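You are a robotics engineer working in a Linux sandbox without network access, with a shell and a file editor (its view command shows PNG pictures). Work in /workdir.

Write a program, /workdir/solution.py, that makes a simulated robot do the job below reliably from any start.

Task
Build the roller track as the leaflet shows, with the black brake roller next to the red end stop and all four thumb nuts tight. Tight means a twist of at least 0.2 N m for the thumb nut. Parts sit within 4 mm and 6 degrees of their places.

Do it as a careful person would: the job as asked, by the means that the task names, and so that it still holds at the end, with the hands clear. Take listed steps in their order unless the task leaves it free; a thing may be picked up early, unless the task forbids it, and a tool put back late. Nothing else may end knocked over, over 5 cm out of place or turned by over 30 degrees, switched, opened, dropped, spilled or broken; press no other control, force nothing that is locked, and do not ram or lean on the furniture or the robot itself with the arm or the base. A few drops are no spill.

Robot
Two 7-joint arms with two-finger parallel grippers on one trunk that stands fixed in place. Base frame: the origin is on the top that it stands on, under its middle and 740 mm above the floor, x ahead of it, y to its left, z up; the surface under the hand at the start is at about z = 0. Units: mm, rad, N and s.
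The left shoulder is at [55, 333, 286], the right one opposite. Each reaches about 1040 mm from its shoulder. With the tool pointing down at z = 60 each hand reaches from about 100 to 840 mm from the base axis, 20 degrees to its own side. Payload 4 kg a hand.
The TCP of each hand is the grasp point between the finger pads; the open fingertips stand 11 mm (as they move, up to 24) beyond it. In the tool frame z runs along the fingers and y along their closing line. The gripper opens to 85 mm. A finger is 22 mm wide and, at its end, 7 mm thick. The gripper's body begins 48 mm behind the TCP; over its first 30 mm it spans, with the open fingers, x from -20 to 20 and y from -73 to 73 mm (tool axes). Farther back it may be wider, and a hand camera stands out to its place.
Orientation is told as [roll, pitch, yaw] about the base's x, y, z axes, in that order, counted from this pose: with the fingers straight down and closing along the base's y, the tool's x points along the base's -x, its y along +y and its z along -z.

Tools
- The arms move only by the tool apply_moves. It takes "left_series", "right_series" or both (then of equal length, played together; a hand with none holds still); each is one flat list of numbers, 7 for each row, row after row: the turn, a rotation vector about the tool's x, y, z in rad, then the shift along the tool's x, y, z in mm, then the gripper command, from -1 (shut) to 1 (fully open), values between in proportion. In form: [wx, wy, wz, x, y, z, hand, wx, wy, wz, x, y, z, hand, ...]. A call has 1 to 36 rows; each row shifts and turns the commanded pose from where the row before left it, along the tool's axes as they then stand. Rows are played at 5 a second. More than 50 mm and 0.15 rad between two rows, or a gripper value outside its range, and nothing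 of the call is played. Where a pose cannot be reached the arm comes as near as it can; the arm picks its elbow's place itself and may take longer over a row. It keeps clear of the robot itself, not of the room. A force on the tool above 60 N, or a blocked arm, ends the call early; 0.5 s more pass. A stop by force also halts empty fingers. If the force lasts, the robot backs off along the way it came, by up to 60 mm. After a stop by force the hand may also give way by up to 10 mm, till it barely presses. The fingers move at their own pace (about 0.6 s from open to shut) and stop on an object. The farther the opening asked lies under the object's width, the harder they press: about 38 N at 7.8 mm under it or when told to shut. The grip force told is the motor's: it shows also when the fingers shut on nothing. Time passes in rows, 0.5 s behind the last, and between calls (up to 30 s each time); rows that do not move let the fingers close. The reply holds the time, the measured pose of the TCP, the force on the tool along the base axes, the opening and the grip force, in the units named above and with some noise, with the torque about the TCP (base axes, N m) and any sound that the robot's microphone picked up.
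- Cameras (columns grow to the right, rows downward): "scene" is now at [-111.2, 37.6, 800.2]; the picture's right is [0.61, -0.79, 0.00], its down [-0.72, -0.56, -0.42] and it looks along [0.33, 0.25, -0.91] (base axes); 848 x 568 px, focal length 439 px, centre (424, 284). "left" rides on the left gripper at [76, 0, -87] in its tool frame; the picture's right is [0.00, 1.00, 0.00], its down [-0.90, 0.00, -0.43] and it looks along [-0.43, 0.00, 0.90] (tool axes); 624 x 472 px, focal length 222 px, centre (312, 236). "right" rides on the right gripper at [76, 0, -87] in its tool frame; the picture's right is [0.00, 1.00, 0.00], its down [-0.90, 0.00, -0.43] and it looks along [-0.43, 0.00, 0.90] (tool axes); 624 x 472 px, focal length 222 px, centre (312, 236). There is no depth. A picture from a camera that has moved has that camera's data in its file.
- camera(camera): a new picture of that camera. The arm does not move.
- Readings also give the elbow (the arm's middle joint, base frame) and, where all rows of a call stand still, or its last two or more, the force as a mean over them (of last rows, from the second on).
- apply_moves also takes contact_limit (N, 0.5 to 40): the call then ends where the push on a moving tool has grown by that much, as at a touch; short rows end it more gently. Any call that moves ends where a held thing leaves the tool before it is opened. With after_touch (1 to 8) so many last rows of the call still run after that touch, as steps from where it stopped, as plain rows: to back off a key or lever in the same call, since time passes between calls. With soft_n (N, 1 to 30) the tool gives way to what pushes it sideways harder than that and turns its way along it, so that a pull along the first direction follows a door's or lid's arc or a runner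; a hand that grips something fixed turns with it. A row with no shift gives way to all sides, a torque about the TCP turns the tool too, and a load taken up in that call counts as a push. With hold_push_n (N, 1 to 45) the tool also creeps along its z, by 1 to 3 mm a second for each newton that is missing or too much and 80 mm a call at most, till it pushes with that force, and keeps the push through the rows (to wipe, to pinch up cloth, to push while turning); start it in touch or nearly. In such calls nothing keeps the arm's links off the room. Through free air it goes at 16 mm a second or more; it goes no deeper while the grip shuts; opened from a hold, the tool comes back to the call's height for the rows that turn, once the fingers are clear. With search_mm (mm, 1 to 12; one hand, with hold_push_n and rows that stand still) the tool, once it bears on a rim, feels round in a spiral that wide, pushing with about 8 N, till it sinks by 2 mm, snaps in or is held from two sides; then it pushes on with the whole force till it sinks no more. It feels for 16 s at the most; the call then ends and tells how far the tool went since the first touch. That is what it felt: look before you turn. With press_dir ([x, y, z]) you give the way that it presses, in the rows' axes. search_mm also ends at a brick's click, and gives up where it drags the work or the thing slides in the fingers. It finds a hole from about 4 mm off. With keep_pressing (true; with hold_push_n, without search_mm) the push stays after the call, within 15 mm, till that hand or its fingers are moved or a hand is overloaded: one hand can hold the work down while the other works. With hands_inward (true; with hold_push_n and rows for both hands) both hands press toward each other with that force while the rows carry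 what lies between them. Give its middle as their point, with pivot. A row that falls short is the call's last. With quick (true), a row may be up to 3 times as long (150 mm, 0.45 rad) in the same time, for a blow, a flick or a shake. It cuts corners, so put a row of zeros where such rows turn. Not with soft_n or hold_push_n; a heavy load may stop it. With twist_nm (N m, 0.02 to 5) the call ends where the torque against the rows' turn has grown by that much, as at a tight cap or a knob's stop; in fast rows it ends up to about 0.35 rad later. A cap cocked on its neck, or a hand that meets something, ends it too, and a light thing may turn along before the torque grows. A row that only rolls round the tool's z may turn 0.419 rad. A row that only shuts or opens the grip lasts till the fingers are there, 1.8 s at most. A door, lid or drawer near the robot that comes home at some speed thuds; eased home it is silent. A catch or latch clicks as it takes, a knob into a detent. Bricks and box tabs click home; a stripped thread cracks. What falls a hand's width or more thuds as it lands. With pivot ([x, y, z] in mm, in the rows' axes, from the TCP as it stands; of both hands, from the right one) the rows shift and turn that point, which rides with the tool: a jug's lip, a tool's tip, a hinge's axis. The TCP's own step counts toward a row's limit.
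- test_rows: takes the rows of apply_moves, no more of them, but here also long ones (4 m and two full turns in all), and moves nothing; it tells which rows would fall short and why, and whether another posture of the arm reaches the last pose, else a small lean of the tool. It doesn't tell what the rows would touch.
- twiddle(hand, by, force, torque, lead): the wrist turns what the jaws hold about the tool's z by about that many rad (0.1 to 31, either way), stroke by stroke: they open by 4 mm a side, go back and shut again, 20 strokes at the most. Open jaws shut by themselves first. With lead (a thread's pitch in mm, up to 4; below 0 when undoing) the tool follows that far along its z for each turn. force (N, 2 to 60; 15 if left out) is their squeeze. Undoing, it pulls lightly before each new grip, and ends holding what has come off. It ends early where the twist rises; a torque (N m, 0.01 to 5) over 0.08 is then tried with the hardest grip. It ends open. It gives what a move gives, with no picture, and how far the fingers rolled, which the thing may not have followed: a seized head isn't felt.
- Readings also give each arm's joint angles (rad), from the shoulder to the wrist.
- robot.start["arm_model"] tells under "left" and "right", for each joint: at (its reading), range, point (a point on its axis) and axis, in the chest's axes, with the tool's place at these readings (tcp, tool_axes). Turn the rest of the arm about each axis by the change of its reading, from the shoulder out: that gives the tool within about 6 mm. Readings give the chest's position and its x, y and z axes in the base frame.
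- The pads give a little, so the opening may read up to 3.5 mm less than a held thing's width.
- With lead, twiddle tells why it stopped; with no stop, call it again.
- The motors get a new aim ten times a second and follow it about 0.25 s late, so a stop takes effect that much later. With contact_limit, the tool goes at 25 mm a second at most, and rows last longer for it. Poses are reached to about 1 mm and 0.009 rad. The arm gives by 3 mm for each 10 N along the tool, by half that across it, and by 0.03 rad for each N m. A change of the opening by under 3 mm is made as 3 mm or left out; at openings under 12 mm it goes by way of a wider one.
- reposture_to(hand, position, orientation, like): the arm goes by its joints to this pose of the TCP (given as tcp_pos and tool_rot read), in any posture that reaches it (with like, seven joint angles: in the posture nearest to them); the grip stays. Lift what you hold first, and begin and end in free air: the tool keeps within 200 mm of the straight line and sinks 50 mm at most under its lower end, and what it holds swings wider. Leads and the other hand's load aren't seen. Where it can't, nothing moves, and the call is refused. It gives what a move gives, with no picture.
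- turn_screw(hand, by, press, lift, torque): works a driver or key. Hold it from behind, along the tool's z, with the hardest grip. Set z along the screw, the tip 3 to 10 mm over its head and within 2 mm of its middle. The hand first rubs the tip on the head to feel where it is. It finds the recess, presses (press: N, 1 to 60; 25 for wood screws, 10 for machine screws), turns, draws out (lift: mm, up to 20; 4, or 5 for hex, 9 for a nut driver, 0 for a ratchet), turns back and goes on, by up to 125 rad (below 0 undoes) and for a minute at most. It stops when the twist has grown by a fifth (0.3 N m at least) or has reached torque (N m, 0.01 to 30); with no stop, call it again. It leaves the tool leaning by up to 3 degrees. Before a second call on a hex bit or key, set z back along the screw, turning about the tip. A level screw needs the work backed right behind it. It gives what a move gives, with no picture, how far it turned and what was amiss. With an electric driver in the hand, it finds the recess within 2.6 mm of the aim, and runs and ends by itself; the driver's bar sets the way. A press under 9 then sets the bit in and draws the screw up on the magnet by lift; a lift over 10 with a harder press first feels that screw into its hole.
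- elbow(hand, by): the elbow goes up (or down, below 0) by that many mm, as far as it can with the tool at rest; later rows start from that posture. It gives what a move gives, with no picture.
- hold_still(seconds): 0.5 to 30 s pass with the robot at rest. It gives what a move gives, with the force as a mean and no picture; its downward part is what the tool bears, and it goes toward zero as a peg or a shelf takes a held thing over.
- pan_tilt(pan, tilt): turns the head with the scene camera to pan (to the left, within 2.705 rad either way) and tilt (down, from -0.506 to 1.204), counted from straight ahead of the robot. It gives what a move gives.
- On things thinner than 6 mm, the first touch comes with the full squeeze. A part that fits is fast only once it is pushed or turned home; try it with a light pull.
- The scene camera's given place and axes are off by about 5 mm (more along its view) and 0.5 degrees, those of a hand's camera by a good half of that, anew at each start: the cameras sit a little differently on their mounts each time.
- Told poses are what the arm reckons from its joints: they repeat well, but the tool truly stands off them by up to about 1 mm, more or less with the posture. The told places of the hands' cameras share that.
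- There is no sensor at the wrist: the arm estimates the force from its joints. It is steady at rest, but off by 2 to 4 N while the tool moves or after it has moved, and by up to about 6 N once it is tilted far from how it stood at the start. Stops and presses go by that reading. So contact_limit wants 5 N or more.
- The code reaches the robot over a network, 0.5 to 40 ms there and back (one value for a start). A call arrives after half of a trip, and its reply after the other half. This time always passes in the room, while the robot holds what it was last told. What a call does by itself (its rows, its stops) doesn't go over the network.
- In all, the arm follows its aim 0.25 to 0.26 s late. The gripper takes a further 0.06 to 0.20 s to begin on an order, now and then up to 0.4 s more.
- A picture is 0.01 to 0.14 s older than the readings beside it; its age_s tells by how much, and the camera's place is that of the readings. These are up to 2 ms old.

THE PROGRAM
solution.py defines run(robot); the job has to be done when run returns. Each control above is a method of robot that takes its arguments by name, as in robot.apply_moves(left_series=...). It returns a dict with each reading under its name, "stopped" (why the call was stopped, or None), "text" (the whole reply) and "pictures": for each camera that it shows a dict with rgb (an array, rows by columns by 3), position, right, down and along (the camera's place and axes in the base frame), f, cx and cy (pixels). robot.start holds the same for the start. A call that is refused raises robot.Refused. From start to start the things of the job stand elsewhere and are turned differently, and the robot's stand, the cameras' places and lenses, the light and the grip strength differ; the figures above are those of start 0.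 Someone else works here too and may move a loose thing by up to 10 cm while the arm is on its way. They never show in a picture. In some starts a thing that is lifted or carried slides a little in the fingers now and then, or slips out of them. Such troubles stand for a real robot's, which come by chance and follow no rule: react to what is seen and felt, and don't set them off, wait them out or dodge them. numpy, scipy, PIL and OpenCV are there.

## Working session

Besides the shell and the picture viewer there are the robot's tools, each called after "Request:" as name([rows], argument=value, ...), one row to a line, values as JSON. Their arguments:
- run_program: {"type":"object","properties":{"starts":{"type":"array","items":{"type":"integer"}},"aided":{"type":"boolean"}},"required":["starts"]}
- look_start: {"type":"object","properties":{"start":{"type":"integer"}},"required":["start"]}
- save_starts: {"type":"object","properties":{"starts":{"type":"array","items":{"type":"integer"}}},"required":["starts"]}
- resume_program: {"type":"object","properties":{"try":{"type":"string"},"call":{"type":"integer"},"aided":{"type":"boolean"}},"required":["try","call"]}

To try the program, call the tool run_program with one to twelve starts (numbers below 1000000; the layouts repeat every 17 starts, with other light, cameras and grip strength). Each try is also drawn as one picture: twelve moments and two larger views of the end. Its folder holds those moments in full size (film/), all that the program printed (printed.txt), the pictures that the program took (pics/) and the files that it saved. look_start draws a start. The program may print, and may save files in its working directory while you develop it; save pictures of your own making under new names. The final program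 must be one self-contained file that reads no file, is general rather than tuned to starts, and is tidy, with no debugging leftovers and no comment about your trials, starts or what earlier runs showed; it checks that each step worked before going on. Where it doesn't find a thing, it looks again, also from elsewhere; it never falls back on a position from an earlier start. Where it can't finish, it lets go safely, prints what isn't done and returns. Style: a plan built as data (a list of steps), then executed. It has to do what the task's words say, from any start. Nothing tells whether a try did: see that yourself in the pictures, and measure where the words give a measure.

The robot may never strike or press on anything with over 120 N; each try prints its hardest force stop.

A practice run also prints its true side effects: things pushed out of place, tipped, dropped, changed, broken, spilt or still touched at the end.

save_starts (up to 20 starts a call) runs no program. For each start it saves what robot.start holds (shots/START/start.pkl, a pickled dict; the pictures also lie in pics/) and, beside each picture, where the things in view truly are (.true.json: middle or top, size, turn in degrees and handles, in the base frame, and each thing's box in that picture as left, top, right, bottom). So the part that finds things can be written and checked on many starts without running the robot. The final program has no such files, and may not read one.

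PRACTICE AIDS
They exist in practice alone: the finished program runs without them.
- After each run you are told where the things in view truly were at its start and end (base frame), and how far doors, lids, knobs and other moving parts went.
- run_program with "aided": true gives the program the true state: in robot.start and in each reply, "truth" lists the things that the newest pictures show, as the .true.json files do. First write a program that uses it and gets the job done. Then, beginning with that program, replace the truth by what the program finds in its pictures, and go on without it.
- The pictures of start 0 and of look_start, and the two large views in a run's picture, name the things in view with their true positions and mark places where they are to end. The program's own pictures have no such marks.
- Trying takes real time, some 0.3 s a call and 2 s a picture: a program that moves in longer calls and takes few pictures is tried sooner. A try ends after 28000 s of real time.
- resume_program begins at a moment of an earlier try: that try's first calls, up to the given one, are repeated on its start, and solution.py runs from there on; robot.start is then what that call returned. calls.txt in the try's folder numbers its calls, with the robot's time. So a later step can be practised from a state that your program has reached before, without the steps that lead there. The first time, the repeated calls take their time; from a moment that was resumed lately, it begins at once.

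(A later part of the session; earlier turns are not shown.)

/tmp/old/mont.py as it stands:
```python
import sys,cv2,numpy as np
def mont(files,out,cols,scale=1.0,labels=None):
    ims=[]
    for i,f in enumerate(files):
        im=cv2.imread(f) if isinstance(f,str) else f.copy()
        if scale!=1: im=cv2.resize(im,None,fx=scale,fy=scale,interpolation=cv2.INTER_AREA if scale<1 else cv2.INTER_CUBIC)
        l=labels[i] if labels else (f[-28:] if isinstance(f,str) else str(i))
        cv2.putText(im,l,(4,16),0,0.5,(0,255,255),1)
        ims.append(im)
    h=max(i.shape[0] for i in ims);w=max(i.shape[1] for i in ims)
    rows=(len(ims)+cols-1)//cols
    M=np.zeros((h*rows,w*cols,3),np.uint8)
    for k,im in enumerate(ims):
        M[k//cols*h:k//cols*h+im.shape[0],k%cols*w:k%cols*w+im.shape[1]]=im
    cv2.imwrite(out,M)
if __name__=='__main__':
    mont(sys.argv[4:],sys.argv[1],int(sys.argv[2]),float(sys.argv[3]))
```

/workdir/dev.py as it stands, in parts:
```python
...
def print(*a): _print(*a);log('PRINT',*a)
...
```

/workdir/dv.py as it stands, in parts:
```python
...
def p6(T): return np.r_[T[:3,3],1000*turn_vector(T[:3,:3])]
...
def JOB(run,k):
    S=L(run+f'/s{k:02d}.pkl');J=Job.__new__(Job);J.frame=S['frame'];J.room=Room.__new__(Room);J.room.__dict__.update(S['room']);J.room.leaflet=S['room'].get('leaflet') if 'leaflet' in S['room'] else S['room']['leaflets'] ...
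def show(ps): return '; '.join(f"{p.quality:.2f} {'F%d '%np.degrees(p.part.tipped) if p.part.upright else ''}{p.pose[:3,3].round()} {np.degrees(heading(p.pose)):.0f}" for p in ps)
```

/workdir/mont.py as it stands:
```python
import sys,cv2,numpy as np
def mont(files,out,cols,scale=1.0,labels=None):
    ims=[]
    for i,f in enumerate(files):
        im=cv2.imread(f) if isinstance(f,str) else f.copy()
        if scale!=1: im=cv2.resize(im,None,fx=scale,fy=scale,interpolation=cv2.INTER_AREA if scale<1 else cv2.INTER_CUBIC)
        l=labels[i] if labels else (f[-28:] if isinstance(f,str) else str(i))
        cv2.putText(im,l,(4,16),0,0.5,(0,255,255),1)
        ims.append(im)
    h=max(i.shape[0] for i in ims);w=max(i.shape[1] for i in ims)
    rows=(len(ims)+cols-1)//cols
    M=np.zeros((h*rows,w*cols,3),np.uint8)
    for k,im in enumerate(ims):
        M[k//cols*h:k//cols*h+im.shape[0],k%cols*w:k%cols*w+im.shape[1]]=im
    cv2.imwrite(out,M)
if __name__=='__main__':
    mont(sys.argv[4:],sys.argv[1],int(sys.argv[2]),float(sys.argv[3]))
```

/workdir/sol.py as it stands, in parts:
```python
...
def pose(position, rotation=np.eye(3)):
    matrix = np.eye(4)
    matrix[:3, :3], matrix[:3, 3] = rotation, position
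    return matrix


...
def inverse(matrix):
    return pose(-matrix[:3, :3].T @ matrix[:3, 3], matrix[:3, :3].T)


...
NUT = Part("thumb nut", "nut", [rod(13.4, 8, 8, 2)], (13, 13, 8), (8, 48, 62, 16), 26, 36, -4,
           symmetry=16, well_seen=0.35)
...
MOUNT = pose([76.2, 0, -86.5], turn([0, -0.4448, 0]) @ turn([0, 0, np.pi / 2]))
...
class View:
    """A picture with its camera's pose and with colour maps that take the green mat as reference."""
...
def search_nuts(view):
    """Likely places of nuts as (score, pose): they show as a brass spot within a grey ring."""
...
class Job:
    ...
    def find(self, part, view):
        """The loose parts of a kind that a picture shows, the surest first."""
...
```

View /workdir/v/m1.png

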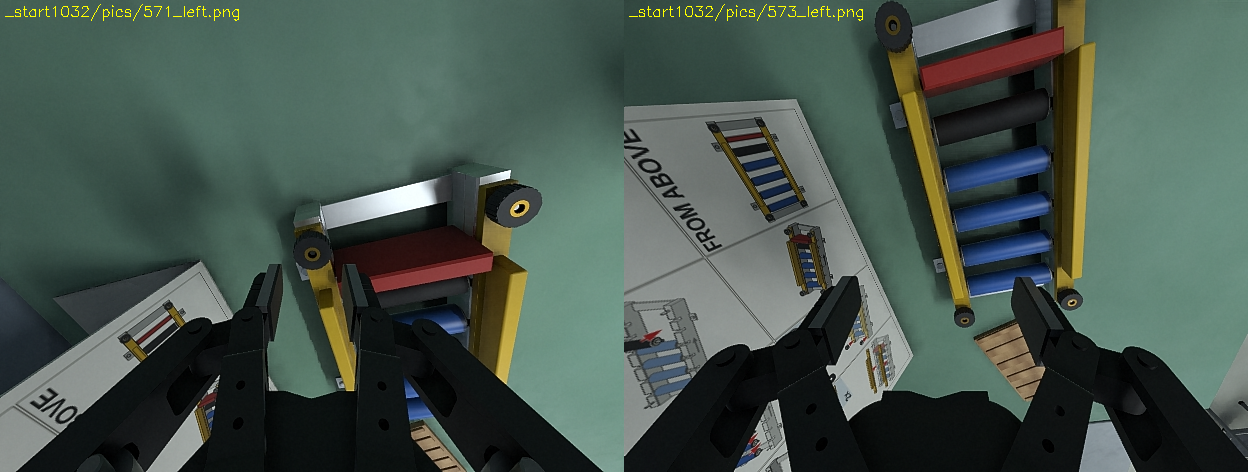

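View /workdir/v/m2.png

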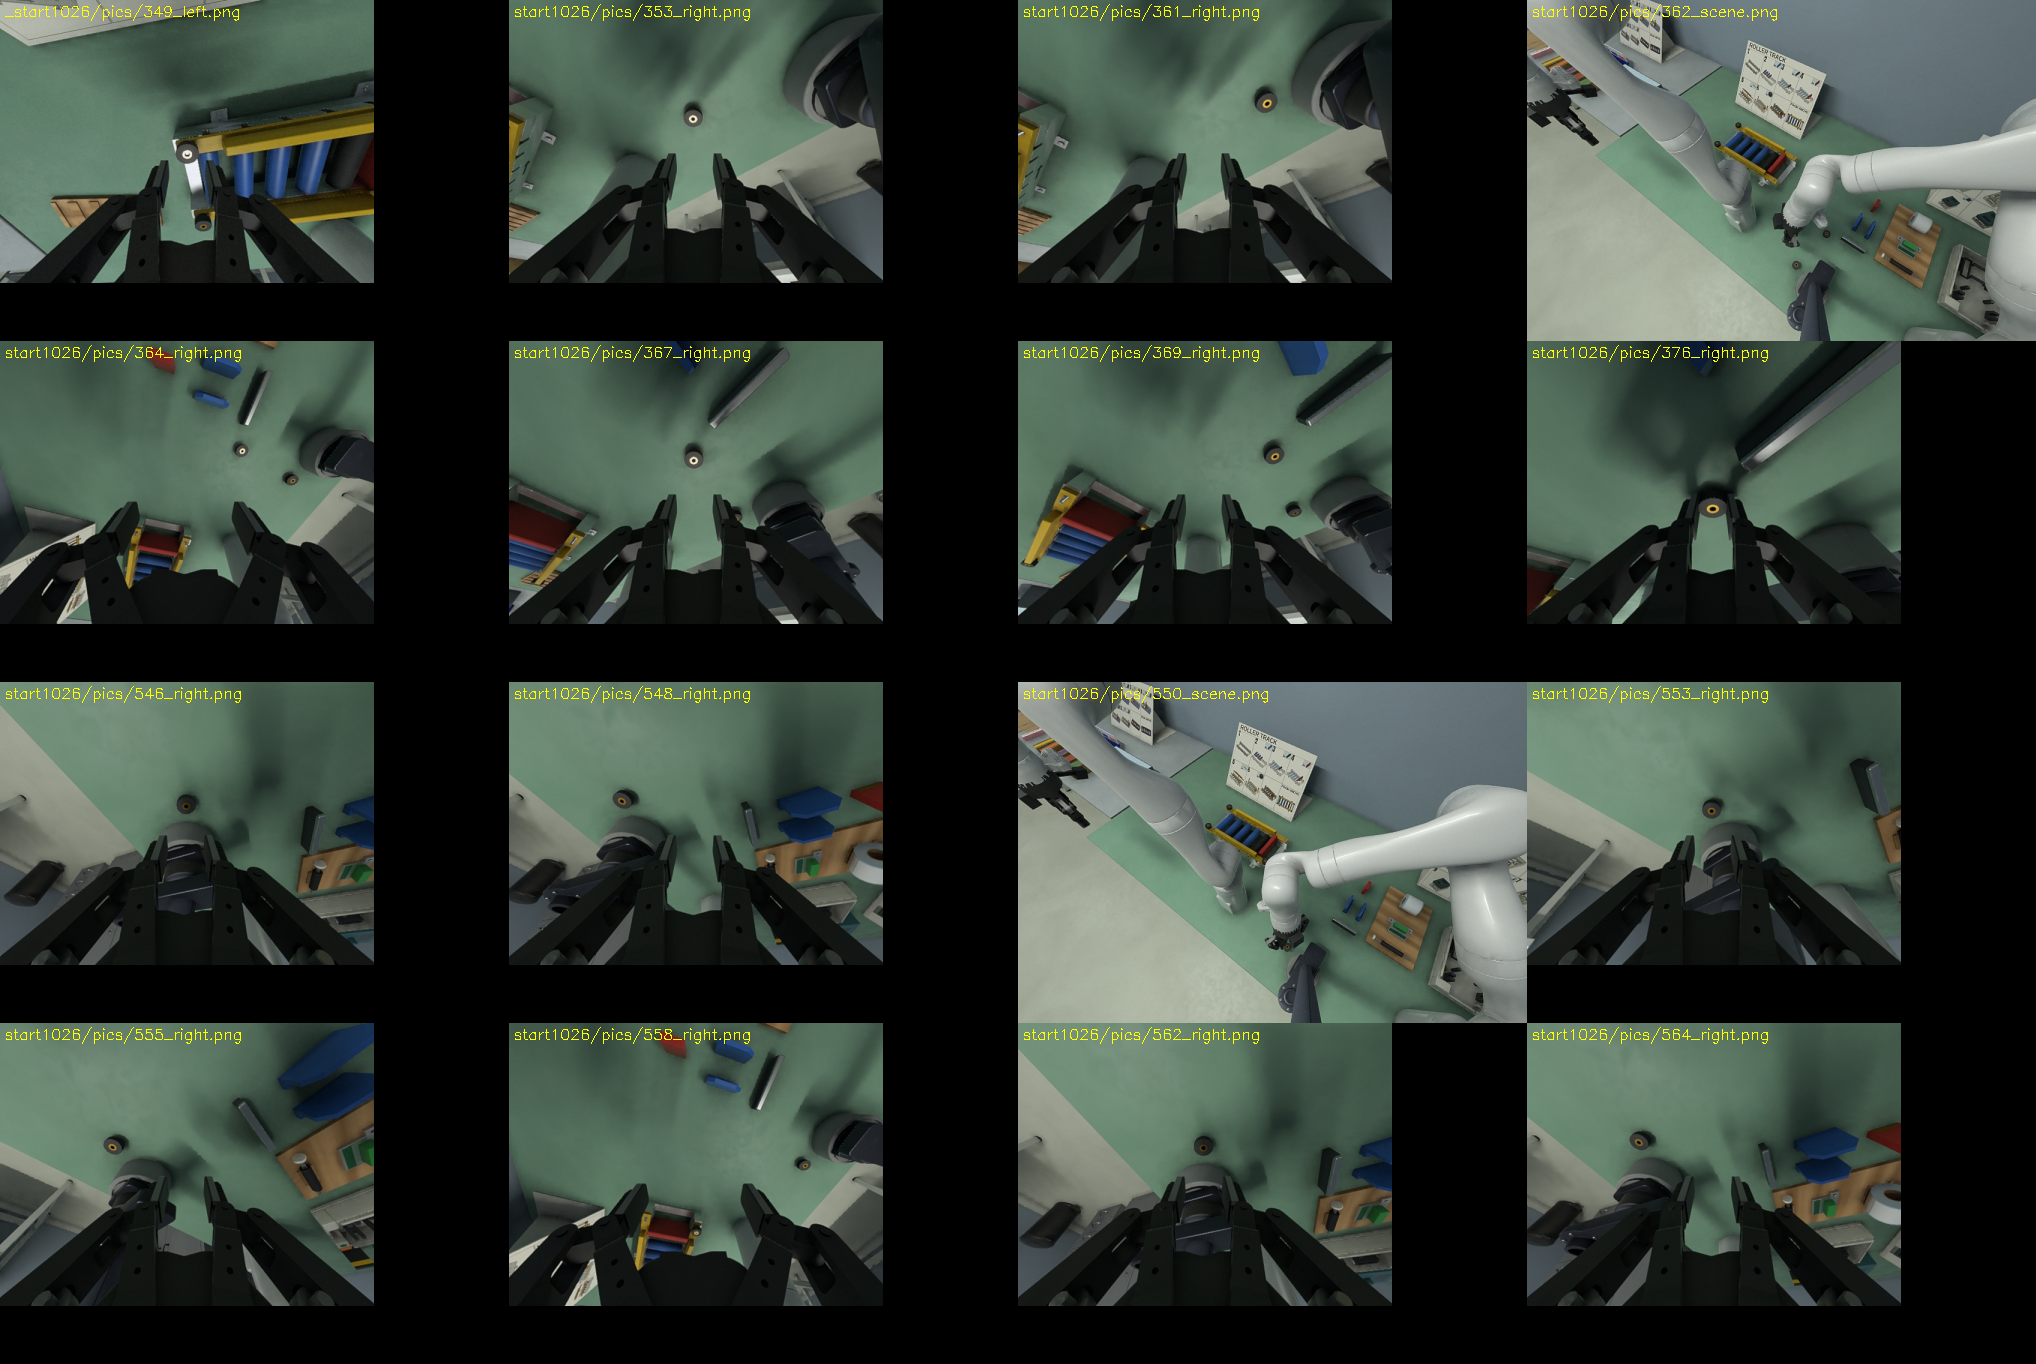

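View /workdir/v/m3.png

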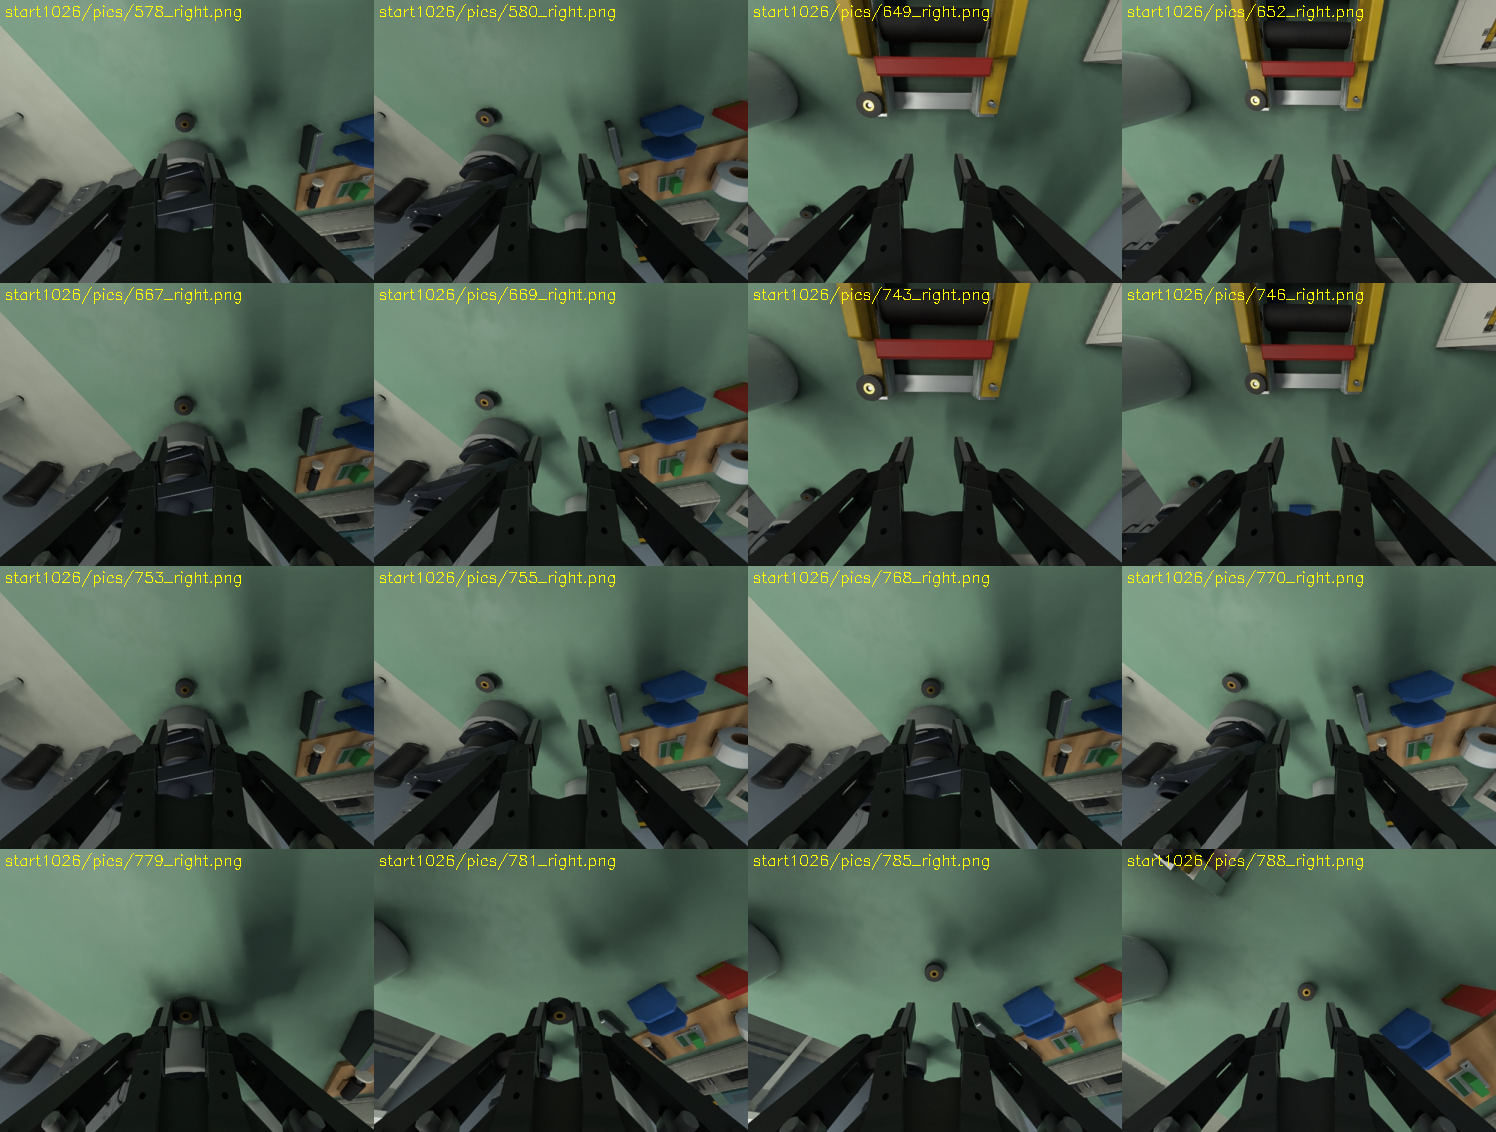

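```bash
cd /workdir && cat dv.py; cat mock.py | head -80; cat runs/066_start1026/pics/546_right.json; cat t23.py | head -40; cat res.py; cat dev.py
```

```text
from sol import *
import pickle,json,time,glob
from mont import mont
np.set_printoptions(precision=2,suppress=True,linewidth=200)
def L(f): return pickle.load(open(f,'rb'))
def LV(f,h,mount=MOUNT):
    c=L(f);return View(c,c['st'][h+'_tcp_pos'],c['st'][h+'_width'],mount)
def draw(v,things,box=None,s=2,grip=False,pts=()):
    im=cv2.resize(np.ascontiguousarray(v.rgb[...,::-1]).astype(np.uint8),None,fx=s,fy=s,interpolation=cv2.INTER_CUBIC)
    for solids,P in things:
        p,n=outline(v,solids,P,v.free,2.5)
        if len(p):
            for q in v.project(apply(P,p)): cv2.circle(im,tuple(np.round((q+.5)*s-.5).astype(int)),0 if s<4 else 1,(255,0,255),-1)
    for q in pts: cv2.circle(im,tuple(np.round((np.array(q)+.5)*s-.5).astype(int)),1,(0,255,255),-1)
    if grip:
        c,_=cv2.findContours(cv2.resize(v.free,None,fx=s,fy=s,interpolation=0).astype(np.uint8),cv2.RETR_LIST,cv2.CHAIN_APPROX_NONE);cv2.drawContours(im,c,-1,(0,0,255),1)
    if box: im=im[box[1]*s:box[3]*s,box[0]*s:box[2]*s]
    return im
def p6(T): return np.r_[T[:3,3],1000*turn_vector(T[:3,:3])]
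import os
def pics(run):
    run=glob.glob(f'runs/{run:03d}_*')[0] if isinstance(run,int) else run
    ks=sorted(glob.glob(run+'/c[0-9]*.pkl'));ps=sorted((p for p in glob.glob(run+'/pics/*.png') if not os.path.basename(p).startswith('000_')),key=lambda p:int(os.path.basename(p).split('_')[0]))
    return {int(os.path.basename(k)[1:5]):(k,p) for k,p in zip(ks,ps[len(ps)-len(ks):])}
def RV(run,n,mounts=None):
    k,p=pics(run)[n];c=L(k);c['rgb']=cv2.imread(p)[...,::-1];h=c['cam']
    if h=='scene': v=View(c)
    else: v=View(c,c['st'][h+'_tcp_pos'],c['st'][h+'_width'],mounts[h] if mounts else c.get('mount',MOUNT))
    v.c=c;return v
def RUN(r,s): return f'runs/{r:03d}_start{s}'
PARTS={p.name:p for p in (ROLLER,BRAKE,STOP,RAIL,NUT)}
def TP(v,part):
    return [flat_pose(*x['centre'],np.radians(x['yaw'])+(np.pi/2 if part in(ROLLER,BRAKE,STOP) else 0)) for x in (v.c['truth'] or []) if x['name']==part.name]
def save(name,ims,cols=2):
    h=max(i.shape[0] for i in ims);w=max(i.shape[1] for i in ims);rows=-(-len(ims)//cols)
    o=np.zeros((rows*h,cols*w,3),np.uint8)
    for k,i in enumerate(ims):
        if i.ndim==2: i=np.repeat((np.clip(i,0,1)*255).astype(np.uint8)[...,None],3,2)
        o[k//cols*h:k//cols*h+i.shape[0],k%cols*w:k%cols*w+i.shape[1]]=i
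    cv2.imwrite('v/'+name+'.png',o)
def crop(m,box,s): return cv2.resize(m[box[1]:box[3],box[0]:box[2]],None,fx=s,fy=s,interpolation=0)
def boxat(v,p,w=80,h=110):
    c=v.project(p).astype(int);x=int(np.clip(c[0]-w,0,v.shape[1]-2*w));y=int(np.clip(c[1]-h,0,v.shape[0]-2*h));return (x,y,x+2*w,y+2*h)
def fit_part(v,part,*a,**k): return fit(v,part.model,*a,**k)
def JOB(run,k):
    S=L(run+f'/s{k:02d}.pkl');J=Job.__new__(Job);J.frame=S['frame'];J.room=Room.__new__(Room);J.room.__dict__.update(S['room']);J.room.leaflet=S['room'].get('leaflet') if 'leaflet' in S['room'] else S['room']['leaflets'][0];J.fitted={PLAN[i]:v for i,v in S['fitted'].items()};J.upset=set();J.attempt=int(os.environ.get("A",0));J.turned=defaultdict(float);return J
def show(ps): return '; '.join(f"{p.quality:.2f} {'F%d '%np.degrees(p.part.tipped) if p.part.upright else ''}{p.pose[:3,3].round()} {np.degrees(heading(p.pose)):.0f}" for p in ps)
from dv import *
import sys
LAY=L('lay.pkl')
class Mock:
    class Refused(Exception): pass
    def __init__(s,n):
        s.start=L(f'shots/{n}/start.pkl');s.r=dict(s.start);s.rows=0;s.job=None;s.gap=99;s.top=0;s.ex=defaultdict(lambda:np.zeros(3,int))
        s.T={h:pose(s.r[h+'_tcp_pos'],Rotation.from_euler('xyz',s.r[h+'_tool_rot']).as_matrix()@TOOL_DOWN) for h in HANDS}
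    def test_rows(s,**k): return {'text':'ok'}
    def apply_moves(s,**k):
        for a in s.job.arms:
            h=a.name
            if h+'_series' in k:
                q=list(s.r[h+'_joint angles']);sp=a.polar_now()[3]
                for r in np.reshape(k[h+'_series'],(-1,7)):
                    assert np.linalg.norm(r[3:6])<=50 and (np.linalg.norm(r[:3])<=.15 or (np.linalg.norm(r[[0,1,3,4,5]])<1e-3 and abs(r[2])<=.419)),r
                    s.T[h]=s.T[h]@nudge(np.r_[r[3:6],r[:3]]);s.rows+=1;s.high=max(getattr(s,'high',0),s.T[h][2,3])
                    sp+=wrap(a.polar(s.T[h][None])[0,3]-sp);assert 0<sp<6.29,sp
                    s.gap=min(s.gap,s.job.room.clearance(s.T[h][None],a.spheres)[0])
                    if a.load:
                        s.top=max(s.top,s.T[h][2,3]*(a.load[0] is NUT));p=np.abs(apply(inverse(s.job.frame),s.T[h][:3,3]))
                        if s.T[h][2,3]>100 and 'hov' not in s.__dict__: s.ex[a.load[0].name[-3:]]+=[1,outside(p[0]-BAR_END,p[1]-79)<30,outside(p[0]-BAR_END,p[1]-79)<0]
                q[6]=a.side*(np.pi-sp);s.r[h+'_joint angles']=q
                s.r[h+'_tcp_pos']=s.T[h][:3,3];s.r[h+'_tool_rot']=Rotation.from_matrix(s.T[h][:3,:3]@TOOL_DOWN).as_euler('xyz')
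        return {**{k:v for k,v in s.r.items() if k.startswith(HANDS)},'stopped':None,'text':''}
for n in map(int,sys.argv[1:]) if len(sys.argv)>1 else range(17):
    t0=time.time();r=Mock(n);J=Job(r);r.job=J;J.survey(None);o=[]
    try:
        tops=apply(J.frame,np.vstack(FRAME_TOPS))
        for arm in reversed(J.arms):
            J.use(arm);c=[]
            for spin in sorted((0.9,2.4,3.9,5.4),reverse=bool(arm.polar_now()[3]>np.pi)):
                cost,tool=J.viewpoint(arm,tops,150,(spin-.3,spin,spin+.3));c.append(f'{arm.sees(tool[None],tops)[0]*100:.0f}'+('!' if cost>=7 else ''))
                if cost<7: J.travel(arm,tool)
            o.append('cal'+arm.name[0]+'/'.join(c))
        things={p:[flat_pose(*x['centre'],np.radians(x['yaw'])+(np.pi/2 if p in(ROLLER,BRAKE,STOP) else 0)) for x in LAY[n%17]['things'] if x['name']==p.name] for p in (ROLLER,BRAKE,STOP,RAIL,NUT)}
        for st in PLAN:
            if st.action=='fit':
                p=st.part;goal=J.frame@flat_pose(*st.seat)
                while things[p]:
                    m=J.choose([Piece(p,x,.5) for x in things[p]],goal)
                    if m is None: o.append(p.name[:2]+' NONE');break
                    a=m.arm;a.opening=p.opening;J.travel(a,above(m.lying@m.grip,p.opening));a.line(m.lying@m.grip);a.load=(p,inverse(m.grip))
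                    J.travel(a,lifted(p,m.goal)@m.grip);r.hov=1;a.line(m.goal@m.grip);del r.hov;a.load=None;a.line(above(a.aim,p.opening))
                    things[p]=[x for x in things[p] if apart(x,m.lying)>1]
                    lean=-np.arcsin(m.grip[0,2])
                    o.append(p.name[:2]+a.name[0].upper()+(f'{lean:+.1f}' if abs(lean)>.01 else '')+('relay' if m.relay else '')+(f'({m.cost+1.5:.1f})' if m.cost>.5 else ''))
                    if not m.relay: break
                    things[p]=[m.goal]+things[p]
                else: o.append(p.name[:2]+' missing')
            if st.action=='tighten':
                stud=apply(J.frame,[*st.seat[:2],56.5]);w=max(J.wrenches(stud),key=lambda w:w[0])[1];a,g,lo,hi=w.arm,NUT.grip(0,w.lean),w.low,w.low+w.span;o.append(f'[{a.name[0]}{hi-lo:.1f}'+(f'{-np.arcsin(g[0,2]):+.1f}' if g[2,2]>-.999 else '')+']');J.use(a);J.travel(a,above(flat_pose(*stud,lo)@g,36))
        J.leave()
    except Trouble as e: o.append('TROUBLE '+str(e))
    print(n,' '.join(o) if os.environ.get('V') else [x for x in o if 'NONE' in x or 'TROU' in x or 'relay' in x],' '.join(f'{k}{v}' for k,v in r.ex.items()),f'| rows {r.rows} gap {r.gap:.0f} top {r.top:.0f} high {r.high:.0f} {time.time()-t0:.0f}s',flush=True)
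{"position": [68.6, 166.3, 178.9], "right": [0.9231, -0.3845, 0.0014], "down": [-0.3077, -0.7369, 0.602], "along": [-0.2304, -0.5561, -0.7986], "f": 221.6, "cx": 312.0, "cy": 236.0, "age_s": 0.028}from dv import *
import sol,sys,types
from multiprocessing import Pool
D=pickle.load(open('/tmp/inhand.pkl','rb'))
def one(d):
    run,n,name,T,ex,tilt=d
    part=PARTS[name];v=RV(run,n);out=[]
    rng=np.random.default_rng(n)
    for k,pert in enumerate([np.zeros(6),[rng.choice([-1,1])*rng.uniform(3,12),0,0,0,0,0],[rng.uniform(-3,3),0,rng.uniform(0,6),0,0,0],[0,0,0,0,rng.choice([-1,1])*rng.uniform(.05,.25),0]]):
        arm=types.SimpleNamespace(load=(part,inverse(v.tool)@(ex if k==0 else T@nudge(np.array(pert,float)))))
        try:
            Job.measure_load(arm,v)
            P=v.tool@arm.load[1];e=inverse(T)@P
            sh=fit(v,part.model,P,[.01]*3+[1e-4]*3,(2,))[1]
            out.append([e[0,3],e[2,3],1000*np.arcsin(e[2,0]),sh])
        except Trouble: out.append([99,99,999,0])
    return out
if __name__=='__main__':
    cv2.setNumThreads(1)
    with Pool(4) as p: R=np.array(p.map(one,D))
    for k in range(R.shape[1]):
        a=np.abs(R[:,k]);print(k,'p50',np.percentile(a,50,0),'p95',np.percentile(a,95,0),'max',a.max(0),'share p5',np.percentile(a[:,3],5).round(2),'bad',((a[:,0]>2.5)|(a[:,1]>3.5)|(a[:,2]>60)).sum())
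    bad=[(D[i][0][5:],D[i][1],D[i][2][0],R[i,0].round(1).tolist()) for i in range(len(D)) if abs(R[i,0,0])>2 or abs(R[i,0,1])>3 or abs(R[i,0,2])>50]
    print(*bad,sep='\n')
"""res.py RUN START K [exp.py]: solution.py that resumes at plan step K"""
import sys,pickle,base64,zlib,subprocess,numpy as np,glob
r,s,k=map(int,sys.argv[1:4]);run=f'runs/{r:03d}_start{s}'
S=pickle.load(open(f'{run}/s{k:02d}.pkl','rb'));S['room']['bare']=(S['room']['bare']*255).astype(np.uint8)
st=pickle.load(open(f'shots/{s%17}/start.pkl','rb'))
pic={}
for f in sorted(glob.glob(run+'/c[0-9]*.pkl'))[:12]:
    c=pickle.load(open(f,'rb'))
    if c['cam']!='scene': pic[c['cam']]=({a:c[a] for a in ('position','right','down','along','f','cx','cy')},c['st'][c['cam']+'_tcp_pos'])
S['pic']=pic;S['arm_model']=st['arm_model'];S['k']=k
def plain(x):
    if isinstance(x,np.ndarray): return ('ND',x.tobytes(),str(x.dtype),x.shape)
    if isinstance(x,dict): return {a:plain(b) for a,b in x.items()}
    if isinstance(x,(list,tuple)): return [plain(b) for b in x]
    return x.item() if isinstance(x,np.generic) else x
blob=base64.b64encode(zlib.compress(pickle.dumps(plain(S)))).decode()
open('_res.py','w').write(f'''import base64,zlib
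def _un(x):
    if isinstance(x,tuple): return np.frombuffer(x[1],x[2]).reshape(x[3]).copy()
    if isinstance(x,dict): return {{a:_un(b) for a,b in x.items()}}
    return [_un(b) for b in x] if isinstance(x,list) else x
_S=_un(_pk.loads(zlib.decompress(base64.b64decode("{blob}"))))
def _run(r):
    r.start=dict(r.start);r.start['arm_model']=_S['arm_model']
    if 'left_tcp_pos' not in r.start: r.start.update(r.hold_still(seconds=0.5))
    r.start['pictures']={{h:dict(p,rgb=np.zeros((472,624,3))) for h,(p,t) in _S['pic'].items()}}
    job=Job(r);r.job=job
    for a,d in zip(job.arms,_S['arms']):
        a.mount,a.parked,a.opening=d['mount'],d['parked'],d['opening'];a.first_view=View(r.start['pictures'][a.name],_S['pic'][a.name][1],85)
        if a.name==_S['arm']: job.arm=a
    job.frame=_S['frame'];job.room.__dict__.update(_S['room']);job.room.bare=job.room.bare.astype(np.float32)/255
    job.fitted={{PLAN[i]:v for i,v in _S['fitted'].items()}}
    job.keep(job.arm.look());job.upset={{PLAN[_S['k']].part}}
    if 'experiment' in globals(): return experiment(job)
    for step in PLAN[_S['k']:]:
        if not job.carry_out(step): print('FAILED',step.text);break
''')
subprocess.run(['python3','build.py','dev.py','_res.py']+sys.argv[4:]);print('resume at call',S['call'])
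import pickle as _pk, traceback as _tb, time as _tm
np.set_printoptions(precision=1,suppress=True,linewidth=200)
def p6(T): return np.r_[T[:3,3],1000*turn_vector(T[:3,:3])].round(1)
def p4(T): return None if T is None else np.r_[T[:3,3],np.degrees(heading(T)),np.degrees(np.arcsin(T[2,0]))].round(1)
_LOG=[None]
def log(*a):
    if _LOG[0] is None: _LOG[0]=open('log.txt','w')
    _print(*a,file=_LOG[0],flush=True)
import builtins as _bi
_print=_bi.print
def print(*a): _print(*a);log('PRINT',*a)
class Rec:
    def __init__(s,robot):
        s._r=robot;s.start=robot.start;s.Refused=robot.Refused;s.n=0;s.last=dict(robot.start);s.truth=robot.start.get('truth');s.job=None;s.t=0
    def __getattr__(s,name):
        def f(**k):
            try: r=getattr(s._r,name)(**k)
            except s.Refused as e:
                log('   REFUSED',name,e);raise
            s.n+=1;s.t=r.get('time_s',s.t)
            if r.get('truth'): s.truth=r['truth']
            if name=='camera':
                d=dict(r['pictures'][k['camera']]);d['st']={a:b for a,b in s.last.items() if a not in('pictures','truth')};d['truth']=r.get('truth');d['cam']=k['camera']
                for a in s.job.arms:
                    if a.name==k['camera']: d['mount']=a.mount;d['load']=a.load and (a.load[0].name,a.load[1])
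                d['frame']=s.job.frame
                d.pop('rgb');_pk.dump(d,open(f'c{s.n:04d}.pkl','wb'));log(f'   [{s.n} pic {k["camera"]}]')
            elif name!='test_rows':
                s.last={a:b for a,b in r.items() if a not in('pictures','truth')}
                extra=[l for l in r['text'].split('\n') if not l.startswith(('time_s','left_','right_','chest','head','left joints','right joints'))]
                h='left' if 'left_series' in k else 'right' if 'right_series' in k else k.get('hand','left')
                o={a:b for a,b in k.items() if not a.endswith('series')}
                log(f'   [{s.n} {name[:5]} {h[0]} {len(k.get(h+"_series",[]))//7} t={s.t}]',o or '',np.array(r[h+'_tcp_pos']),'w',r[h+'_width'],r[h+'_finger_force'],'F',np.array(r[h+'_contact_force']),'Tz',r[h+'_torque'][2],'q',np.array(r[h+'_joint angles'])[[0,1,2,6]],' | '.join(extra))
            elif 'fall short' in r['text']: log('   test',r['text'][:300].replace('\n',' | '))
            return r
        return f
def _wrap(cls,name,show):
    f=getattr(cls,name)
    def g(s,*a,**k):
        r=f(s,*a,**k)
        try: m=show(s,r,*a,**k)
        except Exception as e: m='show failed '+repr(e)
        if m: log('  ',name,m)
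        return r
    setattr(cls,name,g)
def _kind(p): return f' FALLEN{np.degrees(p.tipped):.0f}' if p.upright else ''
def _near(J,part,T):
    c=[x for x in (J.robot.truth or []) if x['name']==part.name]
    if not c or T is None: return ''
    x=min(c,key=lambda x:np.linalg.norm(np.array(x['centre'])-T[:3,3]))
    dy=(np.degrees(heading(T))-x['yaw']-(90 if part in(ROLLER,BRAKE,STOP) else 0)+90)%180-90
    return f" err {T[:3,3]-x['centre']}"+('' if part is NUT else f' {dy:.1f}')
_wrap(Job,'find',lambda s,r,part,v:f'{part.name} '+'; '.join(f'{x.quality:.2f}{_kind(x.part)} {p4(x.pose)}{_near(s,part,x.pose)}' for x in r)+' .')
_wrap(Job,'choose',lambda s,m,pl,g:('none' if pl else '') if m is None else f'{_kind(m.part)} {m.arm.name} {m.cost:.2f} {p4(m.lying)} lean {-np.arcsin(m.grip[0,2]):.1f} off {m.grip[0,3]:.0f} relay {m.relay} sweep {m.sweep}')
_ml=Job.measure_load
def _m(s,arm,v,*a):
    part,hold=arm.load;_ml(arm,v,*a);r=arm.load[1];log('   measure_load',p6(r@TOOL4),'change',p6(inverse(hold)@r)[[0,2,4]],_near(s,part,v.tool@r));return r
Job.measure_load=_m
_wrap(Job,'seat_in',lambda s,r,v,st,h:f'{p6(inverse(s.frame@flat_pose(*st.seat))@r)}')
_wrap(Job,'seated',lambda s,r,st,v:f'{st.text} '+('NONE'+_near(s,st.part,s.frame@flat_pose(*st.seat)) if r is None else f'{p6(inverse(s.frame@flat_pose(*st.seat))@r)}'+_near(s,st.part,r)))
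_wrap(Job,'calibrate',lambda s,r,st:f'{p4(s.frame)} '+' '.join(str(p6(inverse(MOUNT)@a.mount)) for a in s.arms)+' leaflet '+str(p4(s.room.leaflet)))
_wrap(Job,'survey',lambda s,r,st:f'{p4(s.frame)} wall {p4(s.room.wall)} leaflet '+str(p4(s.room.leaflet)))
TOOL4=pose([0,0,0],TOOL_DOWN)
_wrap(Wrench,'turn',lambda s,r,a:f'stroke {r:.1f} lean {s.lean}')
_wrap(Wrench,'meets_resistance',lambda s,r:f'{r}')
_co=Job.carry_out
def _c(s,step):
    s.robot.job=s;i=PLAN.index(step)
    log(f'== {i} {step.text} call {s.robot.n} t={s.robot.t} cpu={_tm.process_time():.0f}')
    _pk.dump(dict(frame=s.frame,room=s.room.__dict__,fitted={PLAN.index(k):v for k,v in s.fitted.items()},arm=s.arm and s.arm.name,
        arms=[dict(mount=a.mount,parked=a.parked,opening=a.opening,aim=a.aim) for a in s.arms],call=s.robot.n),open(f's{i:02d}.pkl','wb'))
    return _co(s,step)
Job.carry_out=_c
_run=run
def run(robot):
    r=Rec(robot)
    try: _run(r)
    except Exception:
        log(_tb.format_exc());_print(_tb.format_exc()[-600:])
    log('END',r.n,r.t,'MB',__import__('resource').getrusage(0).ru_maxrss//1024)
```

```bash
cd /workdir && sed -n 355,482p solution.py
```

```text
    @cached_property
    def metal(self):
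        return self.neutral * ramp(self.tones[2], -0.7, -0.4)

    @cached_property
    def black(self):
        return self.neutral * ramp(self.tones[2], -0.15, -0.5)

    @cached_property
    def yellow(self):
        red, blue, _ = self.tones
        return ramp(blue, -0.2, -0.5) * ramp(red, 0.85, 0.65) * ramp(red, 0.1, 0.25)

    @cached_property
    def red(self):
        return ramp(self.tones[0], 0.6, 0.9)

    @cached_property
    def blue(self):
        return ramp(self.tones[1], 0.33, 0.5) * ramp(self.tones[0], 0.3, 0.15)

    @cached_property
    def nut(self):
        return self.neutral * ramp(self.tones[2], 0.5, 0.1)

    @cached_property
    def dark(self):
        """All of a nut: its shaded faces take on the mat's hue."""
        return np.maximum(self.black, ramp(self.tones[2], -0.85, -1.15) * (1 - self.red) * (1 - self.blue))

    @cached_property
    def brass(self):
        """Small spots only: wood has much the same hue."""
        red, blue, light = self.tones
        brass = ramp(blue - 0.3 * ramp(light, 0.3, 0.7), 0.02, -0.2) * ramp(red, 0.15, 0.3)
        return brass * (cv2.dilate(cv2.erode(brass, np.ones((23, 23))), np.ones((27, 27))) < 0.4)

    def colour(self, name):
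        return 1 - getattr(self, name[4:]) if name.startswith("not_") else getattr(self, name)

    @staticmethod
    def contrast(name, inside, outside):
        """Strength of an edge of that colour. Strong colours go by hue alone, which shadows don't mislead."""
        if name not in HUES:
            return np.linalg.norm(inside - outside, axis=-1)
        return np.maximum((inside - outside) @ HUES[name], 0)


# ---------------------------------------------------------------- coarse search in plan

class Window:
    """A rectangle of the table, cut into cells; rows are x and columns y."""

    def __init__(self, x, y, half_x, half_y, cell=4.0):
        self.cell = cell
        self.xs, self.ys = np.arange(x - half_x, x + half_x, cell), np.arange(y - half_y, y + half_y, cell)
        self.points = grid(self.xs, self.ys, [0]).reshape(len(self.xs), len(self.ys), 3)

    def show(self, view, image, z):
        """The image as seen from above on the level z."""
        return view.sample(image * view.free, view.project(self.points + UP * z))

    def values(self, cells, points):
        index = np.round((points[..., :2] - self.points[0, 0, :2]) / self.cell).astype(int)
        return cells[np.clip(index[..., 0], 0, len(self.xs) - 1), np.clip(index[..., 1], 0, len(self.ys) - 1)]

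    def inside(self, placed, half_x, half_y):
        local = np.abs(apply(inverse(placed), self.points))
        return (local[..., 0] < half_x) & (local[..., 1] < half_y)

    def pale(self, views, z):
        """One where the views show something pale, minus one where they show the mat."""
        seen = sum(self.show(view, np.ones(view.shape, np.float32), z) for view in views)
        return sum(self.show(view, view.metal - view.mat, z) for view in views) / np.maximum(seen, 1)

    def best_places(self, cells, pattern, yaws, count=1, spacing=30.0, allowed=True):
        """Slide and turn a pattern, a list of (points, weight), over a map. Returns (score, pose) pairs."""
        reach = int(max(np.hypot(*points[:, :2].T).max() for points, _ in pattern) / self.cell) + 2
        best = np.full(cells.shape, -9.0, np.float32)
        best_yaw = np.zeros_like(best)
        for yaw in yaws:
            kernel = np.zeros((2 * reach + 1,) * 2, np.float32)
            for points, weight in pattern:
                index = np.round(apply(flat_pose(0, 0, 0, yaw), points)[:, :2] / self.cell).astype(int) + reach
                np.add.at(kernel, tuple(index.T), weight / len(points))
            score = cv2.filter2D(cells, -1, kernel, borderType=cv2.BORDER_CONSTANT)
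            best_yaw[score > best] = yaw
            best = np.maximum(best, score)
        best, places = np.where(allowed, best, -9), []
        for _ in range(count):
            i, j = np.unravel_index(best.argmax(), best.shape)
            places.append((float(best[i, j]), flat_pose(self.xs[i], self.ys[j], 0, float(best_yaw[i, j]))))
            best[self.inside(places[-1][1], *np.broadcast_to(spacing, 2))] = -9
        return places


TABLE = Window(350, 100, 550, 1000)


def search_frame(views):
    along = np.arange(-165, 166, 3)
    bars = grid(along, (-75, -69, -63, 63, 69, 75), [0])
    beside = np.vstack([grid(along, (-96, -90, 90, 96), [0]), grid(along[14:-14], (-44, -38, 38, 44), [0]),
                        grid((-190, -184, 184, 190), np.arange(-78, 79, 3), [0])])
    pattern = [(bars, 0.5), (beside, -0.5)]
    return TABLE.best_places(TABLE.pale(views, BAR_TOP), pattern, np.radians(np.arange(0, 180, 2)))[0]


def search_leaflet(views, window, allowed, frame, back):
    """The score and the pose of the middle of the leaflet's lower edge. back: bearing of the wall."""
    along = np.arange(-205, 206, 4)
    pattern = [(grid((4, 10, 16, 30), along, [0]), 0.4), (grid((-16, -10, -4), along, [0]), -0.4),
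               (grid((4, 10), (-202, -196, -190, 190, 196, 202), [0]), 0.1),
               (grid((0, 6), (-232, -226, -220, 220, 226, 232), [0]), -0.1)]
    pale = window.pale(views, 0) * ~window.inside(frame, 180, 88)
    return window.best_places(pale, pattern, back + np.radians(np.arange(-30, 31, 2)), allowed=allowed)[0]


def search_nuts(view):
    """Likely places of nuts as (score, pose): they show as a brass spot within a grey ring."""
    _, _, stats, centres = cv2.connectedComponentsWithStats((view.brass * view.free > 0.4).astype(np.uint8))
    tops = view.on_level(centres[1:][stats[1:, cv2.CC_STAT_AREA] >= 4], 2 * NUT.half[2])
    grey = view.nut * view.free
    places = [(view.values(grey, top + rod(10.5, 0, 0, 2)).mean(), flat_pose(*top[:2], NUT.half[2])) for top in tops]
    return sorted(places, key=lambda place: -place[0])[:8]


def search_fallen_nuts(view, level):
```

```bash
cd /workdir && cat > fv.py <<'EOF'
"""offline views of a final (unrecorded) run"""
from dv import *
def FV(run,n,width=36):
    f=glob.glob(f'{run}/pics/{n:03d}_*.png')[0];h=f[:-4].split('_')[-1]
    c=json.load(open(f[:-4]+'.json'));c['rgb']=cv2.imread(f)[...,::-1]
    if h=='scene': return View(c)
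    R=Rotation.from_matrix(np.stack([c[k] for k in('right','down','along')],1)).as_matrix()
    T=pose(c['position'],R)@inverse(MOUNT)
    return View(c,T[:3,3],width)
EOF
ls -d runs/0*start* | awk -F'start' '{n=$2%17; if(n==1026%17) print $0}'
cat > t27.py <<'EOF'
from fv import *
run='runs/066_start1026'
dev=[r for r in sorted(glob.glob('runs/0[56]*_start*')) if int(r.split('start')[1])%17==1026%17 and os.path.exists(r+'/s16.pkl')][-1]
J=JOB(dev,16);J.upset={NUT};print(dev,p6(J.frame))
for a,b in((546,548),(553,555),(562,564),(578,580),(667,669),(753,755),(768,770)):
    v=FV(run,a);v.beside=[FV(run,b)]
    r=J.find(NUT,v)
    print(a,show(r),'||',{np.degrees(k.tipped).round():show(x) for k,x in v.found.items()},[(round(s,2),p[:3,3].round()) for s,p in search_nuts(v)])
EOF
python3 t27.py
```

```text
runs/015_start6
runs/032_start23
runs/035_start23
runs/037_start40
runs/060_start91
runs/066_start1026
runs/060_start91 [  304.77   470.71    -0.08     0.       0.   -1565.26]
546 0.87 [32. 81.  8.] -1 || {np.float64(90.0): '0.47 F90 [34. 82. 13.] -172; 0.47 F90 [34. 82. 13.] -171', np.float64(0.0): '0.87 [32. 81.  8.] -1', np.float64(180.0): '0.00 F180 [30. 79.  5.] -6; 0.00 F180 [30. 79.  5.] -9'} [(np.float32(1.0), array([32., 81.,  8.])), (np.float32(0.29), array([ 242., -245.,    8.])), (np.float32(0.09), array([ 271., -200.,    8.])), (np.float32(0.04), array([ 301., -140.,    8.])), (np.float32(0.01), array([ 270., -100.,    8.])), (np.float32(0.0), array([ 208., -161.,    8.])), (np.float32(0.0), array([ 336., -224.,    8.])), (np.float32(0.0), array([ 295., -245.,    8.]))]
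553 0.87 [33. 81.  8.] 0 || {np.float64(90.0): '0.41 F90 [36. 81. 13.] -176; 0.43 F90 [36. 81. 13.] 180', np.float64(0.0): '0.87 [33. 81.  8.] 0', np.float64(180.0): '0.00 F180 [31. 80.  5.] -7; 0.00 F180 [31. 80.  5.] -7'} [(np.float32(1.0), array([33., 81.,  8.])), (np.float32(0.09), array([ 222., -156.,    8.])), (np.float32(0.06), array([ 196., -106.,    8.])), (np.float32(0.06), array([ 221., -110.,    8.])), (np.float32(0.01), array([ 192., -508.,    8.])), (np.float32(0.0), array([ 201., -257.,    8.]))]
562 0.87 [32. 81.  8.] -0 || {np.float64(90.0): '0.44 F90 [34. 82. 13.] -172; 0.46 F90 [34. 82. 13.] -173', np.float64(0.0): '0.87 [32. 81.  8.] -0', np.float64(180.0): '0.00 F180 [30. 79.  5.] -14; 0.00 F180 [30. 79.  5.] 0'} [(np.float32(1.0), array([32., 81.,  8.])), (np.float32(0.32), array([ 241., -243.,    8.])), (np.float32(0.08), array([ 301., -141.,    8.])), (np.float32(0.01), array([ 269., -100.,    8.])), (np.float32(0.0), array([ 208., -160.,    8.])), (np.float32(0.0), array([ 337., -219.,    8.])), (np.float32(0.0), array([ 295., -245.,    8.]))]
578 0.88 [32. 81.  8.] -1 || {np.float64(90.0): '0.45 F90 [34. 82. 13.] -172; 0.45 F90 [34. 82. 13.] -173', np.float64(0.0): '0.88 [32. 81.  8.] -1', np.float64(180.0): '0.00 F180 [30. 79.  5.] -0; 0.00 F180 [30. 79.  5.] -1'} [(np.float32(1.0), array([32., 81.,  8.])), (np.float32(0.32), array([ 320., -178.,    8.])), (np.float32(0.29), array([ 242., -242.,    8.])), (np.float32(0.11), array([ 271., -197.,    8.])), (np.float32(0.01), array([ 270., -100.,    8.])), (np.float32(0.0), array([ 208., -160.,    8.])), (np.float32(0.0), array([ 295., -245.,    8.]))]
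667 0.87 [32. 81.  8.] -0 || {np.float64(90.0): '0.47 F90 [34. 82. 13.] -170; 0.44 F90 [34. 82. 13.] -169', np.float64(0.0): '0.87 [32. 81.  8.] -0', np.float64(180.0): '0.00 F180 [30. 79.  5.] -11; 0.00 F180 [30. 79.  5.] -17'} [(np.float32(1.0), array([32., 81.,  8.])), (np.float32(0.33), array([ 241., -243.,    8.])), (np.float32(0.31), array([ 319., -178.,    8.])), (np.float32(0.0), array([ 269., -100.,    8.])), (np.float32(0.0), array([ 208., -160.,    8.])), (np.float32(0.0), array([ 295., -245.,    8.]))]
753 0.87 [32. 81.  8.] -0 || {np.float64(90.0): '0.48 F90 [34. 82. 13.] -171; 0.48 F90 [34. 82. 13.] -170', np.float64(0.0): '0.87 [32. 81.  8.] -0', np.float64(180.0): '0.00 F180 [30. 79.  5.] -16; 0.00 F180 [30. 79.  5.] -6'} [(np.float32(1.0), array([32., 81.,  8.])), (np.float32(0.3), array([ 242., -242.,    8.])), (np.float32(0.11), array([ 301., -139.,    8.])), (np.float32(0.1), array([ 271., -202.,    8.])), (np.float32(0.0), array([ 270., -100.,    8.])), (np.float32(0.0), array([ 208., -160.,    8.])), (np.float32(0.0), array([ 337., -220.,    8.])), (np.float32(0.0), array([ 295., -245.,    8.]))]
768 0.87 [32. 81.  8.] -0 || {np.float64(90.0): '0.44 F90 [35. 82. 13.] 154; 0.43 F90 [34. 82. 13.] -172', np.float64(0.0): '0.87 [32. 81.  8.] -0', np.float64(180.0): '0.00 F180 [30. 79.  5.] -5; 0.00 F180 [30. 79.  5.] -12'} [(np.float32(1.0), array([32., 82.,  8.])), (np.float32(0.34), array([ 241., -242.,    8.])), (np.float32(0.11), array([ 301., -140.,    8.])), (np.float32(0.1), array([ 271., -201.,    8.])), (np.float32(0.02), array([269., -99.,   8.])), (np.float32(0.0), array([ 208., -159.,    8.])), (np.float32(0.0), array([ 337., -217.,    8.])), (np.float32(0.0), array([ 295., -244.,    8.]))]
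```

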